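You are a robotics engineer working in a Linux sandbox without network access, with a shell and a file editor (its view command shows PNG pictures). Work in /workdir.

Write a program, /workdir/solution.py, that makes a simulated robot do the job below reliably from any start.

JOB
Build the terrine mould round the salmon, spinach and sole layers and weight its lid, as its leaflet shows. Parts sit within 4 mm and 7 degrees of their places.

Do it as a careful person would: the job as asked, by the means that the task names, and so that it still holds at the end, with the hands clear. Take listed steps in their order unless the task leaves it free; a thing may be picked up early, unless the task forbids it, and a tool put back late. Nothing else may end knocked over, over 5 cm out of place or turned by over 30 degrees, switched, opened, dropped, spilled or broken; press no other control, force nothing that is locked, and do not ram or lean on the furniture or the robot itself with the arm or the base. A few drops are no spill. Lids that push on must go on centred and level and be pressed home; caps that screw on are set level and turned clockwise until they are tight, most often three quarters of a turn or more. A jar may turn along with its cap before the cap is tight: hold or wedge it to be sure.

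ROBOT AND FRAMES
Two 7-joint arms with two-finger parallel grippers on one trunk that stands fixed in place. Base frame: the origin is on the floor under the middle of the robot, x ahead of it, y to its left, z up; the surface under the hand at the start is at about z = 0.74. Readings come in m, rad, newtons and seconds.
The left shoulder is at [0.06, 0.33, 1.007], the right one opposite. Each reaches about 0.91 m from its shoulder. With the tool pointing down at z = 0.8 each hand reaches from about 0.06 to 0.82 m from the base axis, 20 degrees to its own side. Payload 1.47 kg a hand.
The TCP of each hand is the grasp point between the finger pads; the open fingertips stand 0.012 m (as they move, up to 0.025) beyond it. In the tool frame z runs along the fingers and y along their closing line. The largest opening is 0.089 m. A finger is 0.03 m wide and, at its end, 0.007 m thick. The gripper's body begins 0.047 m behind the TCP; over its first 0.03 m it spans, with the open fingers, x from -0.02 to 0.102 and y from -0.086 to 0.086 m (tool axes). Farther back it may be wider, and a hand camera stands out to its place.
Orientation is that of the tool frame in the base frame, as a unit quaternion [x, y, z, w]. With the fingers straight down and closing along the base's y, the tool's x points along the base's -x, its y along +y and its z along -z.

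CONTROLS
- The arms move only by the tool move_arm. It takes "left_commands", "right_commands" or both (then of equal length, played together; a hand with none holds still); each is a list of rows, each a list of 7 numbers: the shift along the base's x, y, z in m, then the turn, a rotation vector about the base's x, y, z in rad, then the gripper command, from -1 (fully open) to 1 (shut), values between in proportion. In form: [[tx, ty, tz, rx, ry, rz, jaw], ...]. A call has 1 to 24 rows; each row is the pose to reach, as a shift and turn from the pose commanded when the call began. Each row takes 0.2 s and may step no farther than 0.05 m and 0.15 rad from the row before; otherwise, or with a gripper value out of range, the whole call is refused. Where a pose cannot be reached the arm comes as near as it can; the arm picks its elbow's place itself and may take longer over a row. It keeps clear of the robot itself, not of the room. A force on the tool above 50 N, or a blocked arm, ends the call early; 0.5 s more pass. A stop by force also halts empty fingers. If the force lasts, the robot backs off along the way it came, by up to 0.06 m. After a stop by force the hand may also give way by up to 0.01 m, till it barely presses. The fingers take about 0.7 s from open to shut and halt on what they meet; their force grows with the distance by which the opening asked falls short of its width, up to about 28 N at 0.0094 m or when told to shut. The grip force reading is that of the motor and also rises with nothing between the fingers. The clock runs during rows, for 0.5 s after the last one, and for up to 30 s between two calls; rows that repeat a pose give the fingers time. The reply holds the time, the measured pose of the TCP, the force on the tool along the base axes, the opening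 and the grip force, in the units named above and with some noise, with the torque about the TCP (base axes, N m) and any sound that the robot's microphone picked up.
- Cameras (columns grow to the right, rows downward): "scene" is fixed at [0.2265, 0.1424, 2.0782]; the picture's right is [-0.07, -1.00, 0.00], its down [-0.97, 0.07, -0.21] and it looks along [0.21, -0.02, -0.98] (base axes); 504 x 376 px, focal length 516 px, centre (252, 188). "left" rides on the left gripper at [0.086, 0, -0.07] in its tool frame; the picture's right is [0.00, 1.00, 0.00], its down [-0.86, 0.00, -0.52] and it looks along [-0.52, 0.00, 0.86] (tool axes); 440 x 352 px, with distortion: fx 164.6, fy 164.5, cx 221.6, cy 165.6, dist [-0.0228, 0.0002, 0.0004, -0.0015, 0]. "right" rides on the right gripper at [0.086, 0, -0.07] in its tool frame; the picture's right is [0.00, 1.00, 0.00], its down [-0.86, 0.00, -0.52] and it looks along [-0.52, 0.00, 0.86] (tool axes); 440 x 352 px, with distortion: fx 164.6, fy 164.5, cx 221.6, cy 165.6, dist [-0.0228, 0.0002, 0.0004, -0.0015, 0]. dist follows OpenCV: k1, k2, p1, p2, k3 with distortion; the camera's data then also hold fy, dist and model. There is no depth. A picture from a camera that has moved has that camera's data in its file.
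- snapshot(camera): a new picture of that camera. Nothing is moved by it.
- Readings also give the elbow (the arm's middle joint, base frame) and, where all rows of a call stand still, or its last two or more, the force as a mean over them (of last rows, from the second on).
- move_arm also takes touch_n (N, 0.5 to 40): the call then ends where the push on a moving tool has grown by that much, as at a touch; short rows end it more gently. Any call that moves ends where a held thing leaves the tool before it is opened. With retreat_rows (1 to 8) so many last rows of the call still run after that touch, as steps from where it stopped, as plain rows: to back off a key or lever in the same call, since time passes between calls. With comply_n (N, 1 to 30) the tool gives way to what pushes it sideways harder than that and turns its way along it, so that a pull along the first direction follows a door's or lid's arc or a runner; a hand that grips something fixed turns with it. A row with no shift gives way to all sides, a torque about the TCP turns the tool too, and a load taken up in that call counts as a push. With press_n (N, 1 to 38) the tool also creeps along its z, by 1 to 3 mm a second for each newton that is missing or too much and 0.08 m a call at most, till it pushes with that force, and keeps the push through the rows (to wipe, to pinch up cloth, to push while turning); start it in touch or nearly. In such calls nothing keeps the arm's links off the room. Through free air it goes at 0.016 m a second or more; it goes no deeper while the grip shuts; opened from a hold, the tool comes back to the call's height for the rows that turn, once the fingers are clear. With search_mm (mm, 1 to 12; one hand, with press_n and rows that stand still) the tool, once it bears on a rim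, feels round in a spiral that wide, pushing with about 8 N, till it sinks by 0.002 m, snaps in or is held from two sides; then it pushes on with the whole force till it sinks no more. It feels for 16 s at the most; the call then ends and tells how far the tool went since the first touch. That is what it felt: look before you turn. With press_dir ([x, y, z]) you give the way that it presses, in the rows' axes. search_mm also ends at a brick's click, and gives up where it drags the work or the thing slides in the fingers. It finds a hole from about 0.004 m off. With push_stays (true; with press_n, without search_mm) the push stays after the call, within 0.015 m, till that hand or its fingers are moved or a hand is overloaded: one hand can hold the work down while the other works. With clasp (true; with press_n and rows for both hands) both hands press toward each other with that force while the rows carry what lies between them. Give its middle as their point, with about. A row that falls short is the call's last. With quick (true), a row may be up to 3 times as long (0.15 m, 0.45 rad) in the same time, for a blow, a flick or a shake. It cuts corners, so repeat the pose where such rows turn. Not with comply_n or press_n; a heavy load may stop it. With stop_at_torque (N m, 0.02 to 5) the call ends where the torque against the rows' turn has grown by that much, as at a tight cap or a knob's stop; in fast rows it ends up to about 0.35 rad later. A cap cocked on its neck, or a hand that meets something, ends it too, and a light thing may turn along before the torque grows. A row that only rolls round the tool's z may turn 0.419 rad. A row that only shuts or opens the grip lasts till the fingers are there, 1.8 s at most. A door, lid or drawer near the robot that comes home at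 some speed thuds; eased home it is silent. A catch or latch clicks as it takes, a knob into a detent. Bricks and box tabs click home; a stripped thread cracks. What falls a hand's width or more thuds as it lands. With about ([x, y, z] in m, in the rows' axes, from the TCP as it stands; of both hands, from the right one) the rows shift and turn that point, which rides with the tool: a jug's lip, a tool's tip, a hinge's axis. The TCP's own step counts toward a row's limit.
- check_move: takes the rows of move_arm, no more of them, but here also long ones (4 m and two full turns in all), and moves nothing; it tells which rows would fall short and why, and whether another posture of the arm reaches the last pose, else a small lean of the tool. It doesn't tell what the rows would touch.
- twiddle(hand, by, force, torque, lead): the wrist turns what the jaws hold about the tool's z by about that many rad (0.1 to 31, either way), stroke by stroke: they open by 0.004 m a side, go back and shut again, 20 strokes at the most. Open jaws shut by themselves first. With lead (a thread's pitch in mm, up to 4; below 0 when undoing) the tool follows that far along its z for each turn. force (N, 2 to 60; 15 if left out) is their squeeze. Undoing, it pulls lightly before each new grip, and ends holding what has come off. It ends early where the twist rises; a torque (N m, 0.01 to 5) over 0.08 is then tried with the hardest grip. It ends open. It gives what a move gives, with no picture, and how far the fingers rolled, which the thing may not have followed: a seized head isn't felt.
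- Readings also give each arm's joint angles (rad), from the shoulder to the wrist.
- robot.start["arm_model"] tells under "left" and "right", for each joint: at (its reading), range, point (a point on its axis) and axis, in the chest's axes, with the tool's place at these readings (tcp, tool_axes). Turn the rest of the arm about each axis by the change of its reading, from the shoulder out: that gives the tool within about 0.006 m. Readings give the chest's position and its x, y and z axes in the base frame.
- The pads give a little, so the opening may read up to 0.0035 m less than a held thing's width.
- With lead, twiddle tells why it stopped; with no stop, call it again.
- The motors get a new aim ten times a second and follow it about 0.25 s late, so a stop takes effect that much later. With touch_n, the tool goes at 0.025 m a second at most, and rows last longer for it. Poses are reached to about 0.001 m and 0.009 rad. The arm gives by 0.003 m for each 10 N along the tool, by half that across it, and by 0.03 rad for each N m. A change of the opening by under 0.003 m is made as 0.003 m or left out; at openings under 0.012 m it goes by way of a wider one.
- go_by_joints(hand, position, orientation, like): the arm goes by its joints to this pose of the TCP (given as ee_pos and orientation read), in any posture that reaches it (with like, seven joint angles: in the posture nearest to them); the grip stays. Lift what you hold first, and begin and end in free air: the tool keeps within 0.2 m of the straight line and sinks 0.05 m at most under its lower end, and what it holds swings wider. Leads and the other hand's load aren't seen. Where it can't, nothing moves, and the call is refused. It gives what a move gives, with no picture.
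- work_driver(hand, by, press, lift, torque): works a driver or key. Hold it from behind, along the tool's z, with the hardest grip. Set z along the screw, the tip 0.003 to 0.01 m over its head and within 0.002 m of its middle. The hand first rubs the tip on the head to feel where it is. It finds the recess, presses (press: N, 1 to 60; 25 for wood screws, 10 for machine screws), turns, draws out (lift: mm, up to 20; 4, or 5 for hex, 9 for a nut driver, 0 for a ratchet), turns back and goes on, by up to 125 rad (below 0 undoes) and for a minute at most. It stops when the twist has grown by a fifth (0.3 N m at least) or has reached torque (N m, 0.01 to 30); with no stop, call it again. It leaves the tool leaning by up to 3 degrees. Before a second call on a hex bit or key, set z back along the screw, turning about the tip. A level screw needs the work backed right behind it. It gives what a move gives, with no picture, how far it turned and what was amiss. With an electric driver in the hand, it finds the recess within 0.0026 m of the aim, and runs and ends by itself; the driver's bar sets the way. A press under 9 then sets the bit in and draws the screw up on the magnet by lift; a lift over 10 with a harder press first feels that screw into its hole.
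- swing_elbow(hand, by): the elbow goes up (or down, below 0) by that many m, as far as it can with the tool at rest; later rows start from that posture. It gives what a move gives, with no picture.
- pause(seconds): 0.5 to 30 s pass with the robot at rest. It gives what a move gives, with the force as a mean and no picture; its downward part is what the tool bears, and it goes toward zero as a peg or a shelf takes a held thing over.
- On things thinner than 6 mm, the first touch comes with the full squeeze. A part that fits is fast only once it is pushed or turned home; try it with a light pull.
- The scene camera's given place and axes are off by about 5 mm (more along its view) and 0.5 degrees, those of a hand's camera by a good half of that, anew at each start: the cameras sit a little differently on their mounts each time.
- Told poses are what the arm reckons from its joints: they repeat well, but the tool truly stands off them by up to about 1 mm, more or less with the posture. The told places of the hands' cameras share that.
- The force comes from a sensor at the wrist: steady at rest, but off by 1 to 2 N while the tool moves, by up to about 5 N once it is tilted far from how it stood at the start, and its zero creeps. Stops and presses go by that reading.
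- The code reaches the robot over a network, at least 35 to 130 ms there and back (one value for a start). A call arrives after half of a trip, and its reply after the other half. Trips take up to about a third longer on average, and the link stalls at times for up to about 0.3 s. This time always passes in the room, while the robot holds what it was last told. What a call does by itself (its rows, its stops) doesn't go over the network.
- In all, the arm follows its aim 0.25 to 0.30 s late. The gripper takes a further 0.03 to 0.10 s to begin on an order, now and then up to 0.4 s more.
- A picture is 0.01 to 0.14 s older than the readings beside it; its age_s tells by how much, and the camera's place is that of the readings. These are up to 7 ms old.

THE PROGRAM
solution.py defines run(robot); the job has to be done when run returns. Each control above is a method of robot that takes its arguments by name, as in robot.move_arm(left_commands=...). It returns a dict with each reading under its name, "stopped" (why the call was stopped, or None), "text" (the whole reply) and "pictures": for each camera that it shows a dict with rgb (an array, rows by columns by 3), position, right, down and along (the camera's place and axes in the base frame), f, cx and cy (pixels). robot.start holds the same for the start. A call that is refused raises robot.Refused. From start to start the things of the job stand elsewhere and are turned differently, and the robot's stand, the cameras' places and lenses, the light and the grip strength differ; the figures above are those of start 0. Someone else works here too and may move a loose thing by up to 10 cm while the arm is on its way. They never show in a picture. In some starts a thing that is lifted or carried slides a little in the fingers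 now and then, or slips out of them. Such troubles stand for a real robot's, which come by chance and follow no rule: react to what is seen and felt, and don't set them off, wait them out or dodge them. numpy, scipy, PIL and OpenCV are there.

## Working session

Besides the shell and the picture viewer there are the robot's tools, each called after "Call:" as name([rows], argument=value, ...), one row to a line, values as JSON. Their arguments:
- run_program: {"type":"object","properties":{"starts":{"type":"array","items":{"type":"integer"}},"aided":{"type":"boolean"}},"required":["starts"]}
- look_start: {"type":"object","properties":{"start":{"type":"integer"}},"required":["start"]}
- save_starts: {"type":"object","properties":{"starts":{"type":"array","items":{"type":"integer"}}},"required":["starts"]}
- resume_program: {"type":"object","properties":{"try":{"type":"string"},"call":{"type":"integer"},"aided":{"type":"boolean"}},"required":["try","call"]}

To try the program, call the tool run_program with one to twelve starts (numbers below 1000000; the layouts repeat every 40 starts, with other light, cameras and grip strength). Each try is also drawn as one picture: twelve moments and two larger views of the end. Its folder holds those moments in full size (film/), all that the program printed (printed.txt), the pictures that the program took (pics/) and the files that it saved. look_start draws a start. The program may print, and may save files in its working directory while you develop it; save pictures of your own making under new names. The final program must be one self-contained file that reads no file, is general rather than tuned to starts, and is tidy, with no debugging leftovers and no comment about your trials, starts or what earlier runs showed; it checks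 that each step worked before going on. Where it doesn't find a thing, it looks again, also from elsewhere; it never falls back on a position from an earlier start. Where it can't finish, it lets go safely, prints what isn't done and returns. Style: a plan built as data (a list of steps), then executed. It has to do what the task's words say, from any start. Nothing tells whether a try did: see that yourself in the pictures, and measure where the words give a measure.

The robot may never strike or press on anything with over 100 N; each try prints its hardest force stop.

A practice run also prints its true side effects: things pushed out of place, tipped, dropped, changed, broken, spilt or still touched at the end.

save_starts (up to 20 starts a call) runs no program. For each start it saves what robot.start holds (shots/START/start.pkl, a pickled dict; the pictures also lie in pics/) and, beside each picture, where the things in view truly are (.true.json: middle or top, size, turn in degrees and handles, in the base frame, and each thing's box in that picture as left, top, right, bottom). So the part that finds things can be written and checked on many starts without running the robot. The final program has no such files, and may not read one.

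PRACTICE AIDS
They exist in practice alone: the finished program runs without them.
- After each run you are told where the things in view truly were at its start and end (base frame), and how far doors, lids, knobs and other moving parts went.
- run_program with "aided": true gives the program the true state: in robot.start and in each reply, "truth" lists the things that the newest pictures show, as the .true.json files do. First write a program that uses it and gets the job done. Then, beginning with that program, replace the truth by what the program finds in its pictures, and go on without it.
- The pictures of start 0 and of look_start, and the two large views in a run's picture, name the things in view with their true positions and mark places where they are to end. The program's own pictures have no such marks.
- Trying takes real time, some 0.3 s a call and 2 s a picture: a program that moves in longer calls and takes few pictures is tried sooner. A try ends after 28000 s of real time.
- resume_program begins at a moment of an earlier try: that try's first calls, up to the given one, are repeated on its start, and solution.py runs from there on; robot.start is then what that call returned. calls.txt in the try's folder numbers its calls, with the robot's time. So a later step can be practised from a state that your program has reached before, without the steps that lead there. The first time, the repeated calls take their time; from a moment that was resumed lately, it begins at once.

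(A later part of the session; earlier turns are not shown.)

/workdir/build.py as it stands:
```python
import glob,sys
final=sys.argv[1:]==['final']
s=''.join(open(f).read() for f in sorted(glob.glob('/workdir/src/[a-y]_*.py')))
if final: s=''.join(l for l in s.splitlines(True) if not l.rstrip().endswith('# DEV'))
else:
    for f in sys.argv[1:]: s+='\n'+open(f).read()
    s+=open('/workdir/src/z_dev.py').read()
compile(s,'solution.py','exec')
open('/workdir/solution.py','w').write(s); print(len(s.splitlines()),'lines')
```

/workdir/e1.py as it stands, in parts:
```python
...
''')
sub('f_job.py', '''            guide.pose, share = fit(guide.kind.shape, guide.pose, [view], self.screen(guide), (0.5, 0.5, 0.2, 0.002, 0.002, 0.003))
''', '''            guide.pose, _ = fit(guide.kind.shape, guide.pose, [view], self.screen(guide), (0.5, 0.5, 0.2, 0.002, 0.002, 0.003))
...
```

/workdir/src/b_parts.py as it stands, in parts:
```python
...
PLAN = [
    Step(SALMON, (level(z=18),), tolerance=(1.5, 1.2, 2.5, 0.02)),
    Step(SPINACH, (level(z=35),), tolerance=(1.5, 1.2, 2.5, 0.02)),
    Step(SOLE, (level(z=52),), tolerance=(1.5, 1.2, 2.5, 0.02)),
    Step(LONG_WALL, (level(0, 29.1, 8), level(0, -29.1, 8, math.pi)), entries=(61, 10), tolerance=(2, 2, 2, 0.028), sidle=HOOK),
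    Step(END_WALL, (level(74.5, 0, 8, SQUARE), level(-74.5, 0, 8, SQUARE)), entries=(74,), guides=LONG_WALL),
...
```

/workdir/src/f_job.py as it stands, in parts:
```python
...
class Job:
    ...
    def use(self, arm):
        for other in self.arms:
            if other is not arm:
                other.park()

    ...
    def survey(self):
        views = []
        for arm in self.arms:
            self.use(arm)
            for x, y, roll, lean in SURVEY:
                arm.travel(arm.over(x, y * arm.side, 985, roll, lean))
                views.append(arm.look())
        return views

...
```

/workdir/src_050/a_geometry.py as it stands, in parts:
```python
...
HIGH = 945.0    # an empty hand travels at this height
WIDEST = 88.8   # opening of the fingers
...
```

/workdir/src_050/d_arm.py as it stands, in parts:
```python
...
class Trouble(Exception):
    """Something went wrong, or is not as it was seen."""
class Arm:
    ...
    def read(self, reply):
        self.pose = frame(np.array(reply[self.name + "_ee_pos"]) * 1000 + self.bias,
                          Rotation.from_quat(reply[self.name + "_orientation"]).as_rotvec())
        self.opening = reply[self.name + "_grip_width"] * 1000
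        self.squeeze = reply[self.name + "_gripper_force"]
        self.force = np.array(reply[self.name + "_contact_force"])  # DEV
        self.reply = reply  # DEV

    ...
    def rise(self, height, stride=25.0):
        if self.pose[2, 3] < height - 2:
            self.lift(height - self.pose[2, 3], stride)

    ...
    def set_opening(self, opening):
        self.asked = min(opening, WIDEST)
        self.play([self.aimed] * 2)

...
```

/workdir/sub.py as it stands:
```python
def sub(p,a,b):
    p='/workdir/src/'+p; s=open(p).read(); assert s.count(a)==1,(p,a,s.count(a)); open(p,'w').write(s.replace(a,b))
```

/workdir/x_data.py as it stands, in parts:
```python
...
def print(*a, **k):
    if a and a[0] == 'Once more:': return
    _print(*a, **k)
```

```bash
cd /workdir; for s in 313 316; do echo == $s; awk '/^PUSH/{n=14} n>0{print; n--}' runs/053_start$s/log.txt | grep -v -E "^  (off|look)" | cut -c1-175; grep "locate sole" runs/053_start$s/log.txt; done; echo; cat x_shift.py; echo ----; cat x_drops.py
```

```text
== 313
PUSH 0 left [44.5, 0] excess 3.0 cost 11.0
  move l 2 [ 570.4 -166.   881.3] err [ 0.3 -0.1 -0. ] [1 0 0] F [ 0.2  0.7 -0.7] w 12.2/0.1 t 347.6 
  move l 4 [ 558.9 -154.8  945. ] err [-0.1 -0.3 -0.3] [1 0 0] F [ 0.2  0.6 -0.6] w 12.2/0.0 t 349.0 
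  joints l [586.1 -84.8 945. ] err [-0.5  0.4  0.6] q [ 0.7  0.8  0.   1.  -0.   1.4 -0. ] t 351.6 
  move l 3 [586.1 -84.8 878.8] err [-0.5  0.4 -0.5] [ 0  1 -1] F [ 0.   0.6 -0.7] w 12.2/0.0 t 352.8 
mould [ 656.4 -144.9  740. ] [-0.5 -0.   0.4] [-1.4 -1.   2.2] 0.9
  move l 8 [586.3 -85.4 809.3] err [-0.3 -0.2 -0.4] [-2  1  6] F [ 0.   0.6 -0.7] w 12.2/0.0 t 356.5 
  move l 10 [592.9 -91.  809.3] err [-0.5  0.3 -0.2] [-2  1  6] F [ 0.1  0.8 -0.8] w 12.2/0.1 t 359.1 stopped in row 10 (left hand): TOUCH; the 
  move l 4 [586.3 -85.4 809.3] err [-0.6  0.6  0.4] [-2  1  6] F [ 0.   0.6 -0.7] w 12.2/0.1 t 360.5 
  move l 7 [586.3 -85.4 944.6] err [-1.3 -0.1  0.3] [-2  1  6] F [-0.1  0.7 -0.7] w 12.2/0.1 t 362.5 
  joints l [ 360.  460. 1000.] err [-1.   0.5 -0.8] q [-0.2 -0.5 -0.1  2.4 -0.1  1.2 -2.5] t 366.1 
  move r 2 [ 359.4 -459.7 1000.2] err [-0.1 -0.3 -0.4] [0 0 0] F [ 0.2  0.  -0.1] w 89.0/0.2 t 367.4 
PUSH 3.141592653589793 right [44.5, 0] excess 4.8 cost 11.4
  move r 2 [ 611.  -164.4  944.4] err [ 0.1 -0.1 -0. ] [0 0 2] F [ 0.3 -0.2  0.1] w 11.5/0.1 t 381.8 
  joints r [ 728.9 -205.4  945. ] err [-0.4 -0.1 -0.6] q [ 0.2  0.9  0.   0.9 -0.   1.4 -2.2] t 386.2 
  move r 3 [ 728.9 -205.4  879.2] err [-0.3 -0.2  0.3] [ 5  0 -2] F [ 0.2 -0.3 -0.1] w 11.5/0.1 t 387.5 
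mould [ 656.8 -144.2  739.9] [0.7 0.  0.1] [-0.4 -0.1  0.6] 0.94
  move r 9 [ 728.4 -204.9  809.3] err [ 0.1 -0.8  0.2] [ 4  0 -3] F [ 0.6 -0.2  0. ] w 11.5/0.0 t 391.3 
  move r 12 [ 720.4 -198.1  809.3] err [ 0.2 -0.1  0.2] [4 0 0] F [ 0.5 -0.5 -0.1] w 11.5/0.1 t 394.3 
  move r 5 [ 728.4 -204.9  809.3] err [ 0.5 -0.4  0.3] [ 4  0 -3] F [ 0.4 -0.3 -0.4] w 11.5/0.1 t 395.9 
  move r 2 [ 728.4 -204.9  809.3] err [-1.1  1.4 -0.6] [ 3 -3  3] F [-1.8  1.1 -1.3] w 89.0/0.1 t 397.5 
  move r 7 [ 728.4 -204.9  945.6] err [-0.4 -0.3  0.1] [ 2 -5  1] F [ 0.5 -0.1  0. ] w 89.0/0.1 t 399.5 
  joints r [ 683.9 -109.   945. ] err [ 0.4 -1.7 -0.1] q [ 0.2  0.7  0.2  1.1 -0.2  1.4 -2.4] t 401.3 
locate sole layer [ 597.2 -366.8  752.6] tilt 0 90 0.51
locate sole layer [ 660.6 -148.3  799.8] tilt 0 140 0.43
locate sole layer [ 656.8 -145.1  800.1] tilt 0 139 0.37
== 316
PUSH 0 left [44.5, 0] excess 3.0 cost 10.5
  move l 2 [531.2 -21.5 879. ] err [0.  0.1 0.1] [0 2 1] F [-0.1 -0.3 -0.1] w 12.0/0.2 t 356.0 
  move l 4 [531.2 -21.5 944.9] err [ 0.4 -0.  -0.1] [0 0 1] F [-0.1 -0.3  0. ] w 12.0/0.0 t 357.5 
  joints l [610.3  67.9 945. ] err [-0.3 -0.5 -0.3] q [ 0.4  0.5  0.   1.4 -0.   1.2 -1.2] t 360.4 
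  move l 3 [610.3  67.9 880.2] err [-0.4 -0.1  0.5] [ 1 -3 -4] F [ 0.  -0.4  0. ] w 12.0/0.1 t 361.7 
mould [606.7 -23.4 740.1] [ 0.6 -0.  -0.7] [ 1.   0.4 -2.4] 0.71
  move l 9 [610.6  68.5 809.4] err [-0.2  0.2 -0.2] [ 1 -4 -1] F [ 0.1 -0.5  0.1] w 12.0/0.1 t 365.7 
  move l 10 [610.3  59.8 809.4] err [ 0.   0.1 -0.2] [ 1 -4 -1] F [ 0.  -0.2  0.2] w 12.0/0.1 t 368.4 
  move l 4 [610.6  68.5 809.4] err [ 0.1 -0.1 -0.2] [ 1 -4 -1] F [ 0.1 -0.4  0. ] w 12.0/0.0 t 369.9 
  move l 7 [610.6  68.5 945.2] err [ 0.1  0.1 -0.3] [ 1 -4 -1] F [ 0.  -0.2  0.1] w 12.0/0.1 t 372.0 
  joints l [ 360.  460. 1000.] err [-1.  -0.2 -0.4] q [-0.2 -0.5 -0.1  2.4 -0.1  1.2 -2.5] t 374.5 
  move r 2 [ 359.5 -460.5  999.8] err [0.5 0.  0.5] [ 4 -2  0] F [-0.1  0.  -0.6] w 88.8/0.2 t 375.8 
PUSH 3.141592653589793 right [44.5, 0] excess 3.5 cost 11.1
  move r 2 [566.4 -51.7 945.5] err [-0.  -0.   0.3] [-1  0  0] F [ 0.  -0.2 -0.3] w 11.6/0.0 t 390.6 
  joints r [ 604.9 -116.3  945. ] err [-0.1  0.1 -0.1] q [ 0.3  0.4  0.1  1.6 -0.   1.2 -1.1] t 393.8 
  move r 3 [ 604.9 -116.3  879.4] err [-0.5 -1.  -0.4] [1 7 1] F [ 0.2 -0.3 -0.7] w 11.6/0.2 t 395.1 
mould [608.4 -24.5 740. ] [-0.7 -0.  -0. ] [-0.2  0.1  2.6] 1.0
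  move r 8 [ 605.1 -117.   809.4] err [-0.1  0.1  0.1] [-3  0 -3] F [-0.1 -0.5 -0.4] w 11.6/0.0 t 399.0 
  move r 11 [ 605.5 -107.8  809.4] err [-0.1  0.1  0.9] [-6  0 -3] F [-0.3 -1.7 -0.3] w 11.6/0.0 t 401.9 
  move r 5 [ 605.1 -117.   809.4] err [0.1 0.2 0.7] [-3  0 -4] F [-0.6  0.2 -0.3] w 11.6/0.2 t 403.6 
  move r 2 [ 605.1 -117.   809.4] err [-0.8  1.9  0.1] [-4  4 -1] F [-0.8  2.5 -1.4] w 89.2/0.0 t 405.3 
  move r 7 [ 605.1 -117.   944.9] err [-0.6  0.2  0.4] [-6  3 -4] F [-0.4 -0.1 -0.7] w 88.8/0.3 t 407.3 
  joints r [625.4  14.2 945. ] err [-0.1 -0.1  0.2] q [ 0.4  0.8  0.4  1.  -0.2  1.4 -2.4] t 409.6 
locate sole layer [ 576.3 -265.2  753.1] tilt 0 95 0.64
locate sole layer [606.8 -26.9 800.5] tilt 0 87 0.42
locate sole layer [606.6 -23.8 800.2] tilt 0 87 0.48

_insert, _inspect = Job.insert, Job.inspect
_rng = []
def insert2(self, thing, grip, step, place):
    if not _rng: _rng.append(np.random.default_rng(int(abs(self.base.pose[0, 3]) * 1e4)))
    if thing.kind in LAYERS:
        r = _rng[0]; off = (r.choice([-1, 1]) * r.uniform(3, 6), r.uniform(-4, 4) * (thing.kind is not SALMON), 0, r.uniform(-0.02, 0.02))
        print('off', np.round(off, 2), end='; '); place = place @ level(*off)
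    _insert(self, thing, grip, step, place)
def inspect2(self, thing, arm, step, place):
    if thing.kind in LAYERS:
        thing.place, thing.pose = place, self.base.pose @ place; return
    _inspect(self, thing, arm, step, place)
Job.insert, Job.inspect = insert2, inspect2
del PLAN[6:]
----
def run(robot):
    import pickle
    job = Job(robot); job.take_stock()
    rng = np.random.default_rng(int(abs(robot.start['left_ee_pos'][0]) * 1e5))
    truths = []
    snap = robot.snapshot
    class R:
        def __getattr__(s, n): return getattr(robot, n)
        def snapshot(s, **k):
            r = snap(**k); truths.append(r.get('truth')); return r
    for a in job.arms: a.robot = R()
    out = []
    todo = [job.every(LONG_WALL)[0], job.every(END_WALL)[0], job.every(END_WALL)[1], job.every(CLAMP)[0], job.every(WEIGHT)[0], job.every(LID)[0], job.every(SOLE)[0]]
    for thing in todo:
        try:
            grip = choose_grip(job.arms, thing, thing.pose, 20, job.besides(thing))
            if grip is None: continue
            arm = grip.arm
            job.pick(thing, grip)
            h = rng.uniform(35, 120); share = max(rng.uniform(-.6, .8), 0) * (h > 90 or thing.kind not in (LONG_WALL, END_WALL) and h > 70)
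            arm.lift(h, 15)
            d = (job.base.pose - arm.pose)[:2, 3] * share
            goal = level(*d) @ arm.aimed
            if share: arm.move(goal)
            way = level(*unit((job.base.pose - arm.pose)[:2, 3]) * rng.uniform(0, 6), rng.uniform(0, 8))
            arm.asked = min(arm.opening + 12, WIDEST)
            arm.play([way @ arm.aimed, way @ way @ arm.aimed, way @ way @ way @ arm.aimed, way @ way @ way @ arm.aimed])
            thing.pose = arm.pose @ inverse(grip.tool)
            arm.lift(40, 20)
            n = len(truths)
            job.look_around(job.nearest(thing.pose[:3, 3]), thing.pose[:3, 3], HIGH)
            out.append(dict(kind=thing.kind.name, index=job.things.index(thing), things=[(t.kind.name, t.pose) for t in job.things], views=list(range(len(_views) - 3, len(_views))), truth=truths[n:], h=h, share=share))
            job.things.remove(thing)
        except Trouble as t:
            LOG('TROUBLE', t); grip.arm.set_opening(60); grip.arm.lift(60, 20)
    n = len(truths); job.survey()
    out.append(dict(kind=None, views=list(range(len(_views) - 6, len(_views))), truth=truths[n:]))
    pickle.dump(out, open('drops.pkl', 'wb'))
```

```bash
cd /workdir && python3 - <<'E'
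from sub import sub
sub('f_job.py', """        self.use(arm)
        arm.set_opening(WIDEST)
        views = []
""", """        self.use(arm)
        arm.rise(HIGH)
        arm.set_opening(WIDEST)
        views = []
""")
h=open('x_shift.py').read().replace("del PLAN[6:]","del PLAN[5:]")
h+='''
_choose, _n = Job.choose, []
class Done(Exception): pass
def choose2(self, step):
    _n.append(0)
    if len(_n) > 12: raise Done()
    return _choose(self, step)
Job.choose = choose2
_do = Job.do
def do2(self, step):
    try: _do(self, step)
    except Done: raise Trouble("capped")
Job.do = do2
'''
open('x_shift2.py','w').write(h)
E
python3 build.py x_shift2.py
```

```text
1483 lines
```

Call:
run_program(starts=[320,321,322,323], aided=true)

```text
start 320: the program ran to its end; ended at 1771 s after 882 calls; force stops 0; side effects: none; picture: runs/054_start320/film.png
truly, at the start (base frame, m): mould base middle [0.581, 0.084, 0.749], turned -94.0 degrees; long wall middle [0.608, 0.348, 0.785], turned -102.0 degrees; end wall middle [0.57, 0.402, 0.785], turned -102.0 degrees; wall clamp middle [0.429, 0.221, 0.757], turned -28.0 degrees; long wall middle [0.655, 0.339, 0.785], turned -102.0 degrees; end wall middle [0.552, 0.314, 0.785], turned -102.0 degrees; wall clamp middle [0.493, 0.288, 0.761], turned 179.0 degrees; salmon layer middle [0.553, -0.154, 0.752], turned -82.0 degrees; spinach layer middle [0.63, -0.143, 0.752], turned -82.0 degrees; sole layer middle [0.476, -0.166, 0.752], turned -82.0 degrees; press lid middle [0.445, 0.064, 0.759], turned -83.0 degrees; press weight middle [0.689, 0.167, 0.755], turned -133.0 degrees; press weight middle [0.702, 0.099, 0.755], turned 13.0 degrees; fillet tray middle [0.553, -0.154, 0.744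], turned -82.0 degrees; draining rack middle [0.585, 0.353, 0.75], turned -102.0 degrees
truly, at the end (base frame, m): mould base middle [0.582, 0.084, 0.749], turned -94.0 degrees; long wall middle [0.518, 0.089, 0.754], turned 87.0 degrees; end wall middle [0.57, 0.402, 0.785], turned -102.0 degrees; wall clamp middle [0.429, 0.221, 0.757], turned -28.0 degrees; long wall middle [0.656, 0.078, 0.766], turned 95.0 degrees; end wall middle [0.552, 0.314, 0.785], turned -102.0 degrees; wall clamp middle [0.493, 0.288, 0.761], turned 179.0 degrees; salmon layer middle [0.582, 0.085, 0.766], turned -94.0 degrees; spinach layer middle [0.58, 0.075, 0.783], turned -93.0 degrees; sole layer middle [0.582, 0.085, 0.8], turned -95.0 degrees; press lid middle [0.444, 0.064, 0.759], turned -84.0 degrees; press weight middle [0.689, 0.167, 0.755], turned -133.0 degrees; press weight middle [0.703, 0.099, 0.755], turned 13.0 degrees; wire rack middle [0.456, 0.59, 0.755], turned -90.0 degrees; draining rack middle [0.585, 0.353, 0.75], turned -102.0 degrees; drip plate middle [0.616, 0.595, 0.757], turned -90.0 degrees
off [ 4.8 -0.   0.   0. ]; off [-6.   3.8  0.   0. ]; off [ 5.3 -2.2  0.   0. ]; Once more: the mould is not where it was
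Once more: the long wall does not go in
Once more: the long wall does not go in
Once more: the long wall does not go in
Once more: the long wall does not go in
Once more: the long wall does not go in
Once more: the left arm was stopped: stopped in row 4 (left hand): the held thing left the tool; the commanded pose is now the measured one
Stopped, as capped. Not done: long wall, end wall

start 321: the program ran to its end; ended at 2376 s after 728 calls; force stops 0; side effects: none; picture: runs/054_start321/film.png
truly, at the start (base frame, m): mould base middle [0.623, -0.115, 0.749], turned -101.0 degrees; long wall middle [0.543, 0.127, 0.785], turned -92.0 degrees; end wall middle [0.497, 0.173, 0.785], turned -92.0 degrees; wall clamp middle [0.453, -0.021, 0.757], turned -99.0 degrees; long wall middle [0.591, 0.125, 0.785], turned -92.0 degrees; end wall middle [0.494, 0.083, 0.785], turned -92.0 degrees; wall clamp middle [0.373, -0.043, 0.757], turned -9.0 degrees; salmon layer middle [0.624, -0.373, 0.752], turned -89.0 degrees; spinach layer middle [0.702, -0.371, 0.752], turned -89.0 degrees; sole layer middle [0.546, -0.374, 0.752], turned -89.0 degrees; press lid middle [0.461, -0.151, 0.759], turned -21.0 degrees; press weight middle [0.704, 0.192, 0.755], turned 85.0 degrees; press weight middle [0.672, 0.063, 0.755], turned 33.0 degrees; draining rack middle [0.519, 0.128, 0.75], turned -92.0 degrees; fillet tray middle [0.624, -0.373, 0.744], turned -89.0 degrees; wire rack middle [0.456, 0.39, 0.755], turned -90.0 degrees
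truly, at the end (base frame, m): mould base middle [0.623, -0.115, 0.749], turned -101.0 degrees; long wall middle [0.594, -0.11, 0.785], turned 79.0 degrees; end wall middle [0.497, 0.173, 0.785], turned -92.0 degrees; wall clamp middle [0.453, -0.021, 0.757], turned -99.0 degrees; long wall middle [0.591, 0.125, 0.785], turned -92.0 degrees; end wall middle [0.494, 0.083, 0.785], turned -92.0 degrees; wall clamp middle [0.373, -0.043, 0.757], turned -9.0 degrees; salmon layer middle [0.622, -0.121, 0.766], turned -101.0 degrees; spinach layer middle [0.624, -0.116, 0.783], turned 80.0 degrees; sole layer middle [0.623, -0.117, 0.8], turned -101.0 degrees; press lid middle [0.461, -0.151, 0.759], turned -21.0 degrees; press weight middle [0.704, 0.192, 0.755], turned 85.0 degrees; press weight middle [0.672, 0.063, 0.755], turned 33.0 degrees; wire rack middle [0.456, 0.39, 0.755], turned -90.0 degrees; sardine tray middle [0.461, 0.673, 0.744], turned -90.0 degrees; drip plate middle [0.616, 0.395, 0.757], turned -90.0 degrees
off [-6.  0.  0. -0.]; off [ 3.8 -2.9  0.   0. ]; Once more: the sole layer is not where it was
off [ 4.8 -2.8  0.  -0. ]; Once more: the mould is not where it was
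Once more: the long wall was not found
Once more: the long wall was not found
Once more: the long wall was not found
Once more: the long wall was not found
Once more: the long wall was not found
Once more: the long wall was not found
Once more: the long wall does not go in
Once more: the long wall was not found
Once more: the long wall was not found
Once more: the long wall was not found
Stopped, as the long wall does not get to its place. Not done: long wall, end wall

start 322: the program ran to its end; ended at 1264 s after 642 calls; force stops 0; side effects: none; picture: runs/054_start322/film.png
truly, at the start (base frame, m): mould base middle [0.693, -0.087, 0.749], turned -177.0 degrees; long wall middle [0.612, 0.12, 0.785], turned -109.0 degrees; end wall middle [0.582, 0.179, 0.785], turned -109.0 degrees; wall clamp middle [0.801, 0.161, 0.757], turned -155.0 degrees; long wall middle [0.657, 0.105, 0.785], turned -109.0 degrees; end wall middle [0.552, 0.094, 0.785], turned -109.0 degrees; wall clamp middle [0.496, 0.071, 0.761], turned -34.0 degrees; salmon layer middle [0.627, -0.349, 0.752], turned -90.0 degrees; spinach layer middle [0.705, -0.35, 0.752], turned -90.0 degrees; sole layer middle [0.549, -0.349, 0.752], turned -90.0 degrees; press lid middle [0.514, -0.123, 0.759], turned -76.0 degrees; press weight middle [0.816, -0.302, 0.755], turned -177.0 degrees; press weight middle [0.756, -0.21, 0.755], turned 66.0 degrees; fillet tray middle [0.627, -0.349, 0.744], turned -90.0 degrees; draining rack middle [0.589, 0.128, 0.75], turned -109.0 degrees; wire rack middle [0.556, 0.39, 0.755], turned -90.0 degrees
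truly, at the end (base frame, m): mould base middle [0.693, -0.087, 0.749], turned -177.0 degrees; long wall middle [0.692, -0.058, 0.785], turned -177.0 degrees; end wall middle [0.582, 0.179, 0.785], turned -109.0 degrees; wall clamp middle [0.801, 0.161, 0.757], turned -155.0 degrees; long wall middle [0.695, -0.12, 0.785], turned -177.0 degrees; end wall middle [0.552, 0.094, 0.785], turned -109.0 degrees; wall clamp middle [0.496, 0.071, 0.761], turned -34.0 degrees; salmon layer middle [0.693, -0.086, 0.766], turned 4.0 degrees; sole layer middle [0.701, -0.088, 0.8], turned 2.0 degrees; press lid middle [0.514, -0.123, 0.759], turned -76.0 degrees; press weight middle [0.816, -0.302, 0.755], turned -177.0 degrees; press weight middle [0.756, -0.21, 0.755], turned 66.0 degrees; wire rack middle [0.556, 0.39, 0.755], turned -90.0 degrees; fillet tray middle [0.627, -0.349, 0.744], turned -90.0 degrees; drip plate middle [0.716, 0.395, 0.757], turned -90.0 degrees
off [-5.1 -0.   0.   0. ]; off [6.  3.6 0.  0. ]; off [4.2 1.8 0.  0. ]; Once more: the mould is not where it was
Once more: the long wall does not go in
Stopped, as capped. Not done: long wall, end wall

start 323: the program ran to its end; ended at 545 s after 277 calls; force stops 0; side effects: none; picture: runs/054_start323/film.png
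truly, at the start (base frame, m): mould base middle [0.538, 0.089, 0.749], turned -90.0 degrees; long wall middle [0.52, 0.315, 0.785], turned -90.0 degrees; end wall middle [0.472, 0.36, 0.785], turned -90.0 degrees; wall clamp middle [0.737, 0.328, 0.757], turned 13.0 degrees; long wall middle [0.568, 0.315, 0.785], turned -90.0 degrees; end wall middle [0.472, 0.27, 0.785], turned -90.0 degrees; wall clamp middle [0.469, 0.452, 0.757], turned -132.0 degrees; salmon layer middle [0.481, -0.156, 0.752], turned -94.0 degrees; spinach layer middle [0.559, -0.16, 0.752], turned -94.0 degrees; sole layer middle [0.403, -0.151, 0.752], turned -94.0 degrees; press lid middle [0.397, 0.14, 0.759], turned -25.0 degrees; press weight middle [0.65, 0.004, 0.755], turned 4.0 degrees; press weight middle [0.676, -0.105, 0.755], turned 41.0 degrees; draining rack middle [0.496, 0.315, 0.75], turned -90.0 degrees; drip plate middle [0.566, 0.595, 0.757], turned -90.0 degrees; fillet tray middle [0.481, -0.156, 0.744], turned -94.0 degrees
truly, at the end (base frame, m): mould base middle [0.538, 0.089, 0.749], turned -90.0 degrees; long wall middle [0.509, 0.089, 0.785], turned 91.0 degrees; end wall middle [0.54, 0.014, 0.785], turned -180.0 degrees; wall clamp middle [0.737, 0.328, 0.757], turned 13.0 degrees; long wall middle [0.567, 0.089, 0.785], turned -90.0 degrees; end wall middle [0.537, 0.164, 0.785], turned -180.0 degrees; wall clamp middle [0.469, 0.452, 0.757], turned -132.0 degrees; sole layer middle [0.538, 0.089, 0.8], turned -88.0 degrees; press lid middle [0.397, 0.14, 0.759], turned -25.0 degrees; press weight middle [0.65, 0.004, 0.755], turned 4.0 degrees; press weight middle [0.676, -0.105, 0.755], turned 41.0 degrees; wire rack middle [0.406, 0.59, 0.755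], turned -90.0 degrees; draining rack middle [0.496, 0.315, 0.75], turned -90.0 degrees; drip plate middle [0.566, 0.595, 0.757], turned -90.0 degrees; press ram middle [0.561, -0.628, 0.789], turned -90.0 degrees; wood chip cup middle [0.374, 0.737, 0.75], turned -90.0 degrees
off [-5.3 -0.   0.   0. ]; off [-3.1  0.2  0.   0. ]; Once more: the sole layer is not where it was
off [ 4.  -3.6  0.  -0. ]; The mould is built.
```

```bash
cd /workdir && rm -rf src_054 && cp -r src src_054 && cp src_050/* src/ && python3 build.py final && cmp solution.py /tmp/final_050.py && for s in 300 301 302 303 304 305 306 307 308 309; do cmp solution.py runs/050_start$s/solution.py && echo "$s same file: $(tr '\n' '|' < runs/050_start$s/printed.txt)"; done; python3 lint.py 2>/dev/null; grep -c -E "LOG|DEV|truth|open\(" solution.py; python3 -c "import solution; print(solution.run)"
```

```text
1390 lines
300 same file: Once more: the spinach layer is not where it was|Once more: the long wall has slid to the fingertips|The mould is built.|
301 same file: The mould is built.|
302 same file: Once more: the left arm was stopped: stopped in row 4 (left hand): the held thing left the tool; the commanded pose is now the measured one|The mould is built.|
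303 same file: Once more: the left arm was stopped: stopped in row 4 (left hand): the held thing left the tool; the commanded pose is now the measured one|The mould is built.|
304 same file: The mould is built.|
305 same file: The mould is built.|
306 same file: The mould is built.|
307 same file: The mould is built.|
308 same file: The mould is built.|
309 same file: Once more: the right arm was stopped: stopped in row 5 (right hand): the held thing left the tool; the commanded pose is now the measured one|The mould is built.|
unused def run
attrs never read set()
long lines []
[]
0
<function run at 0x7f0987c4bc40>
```

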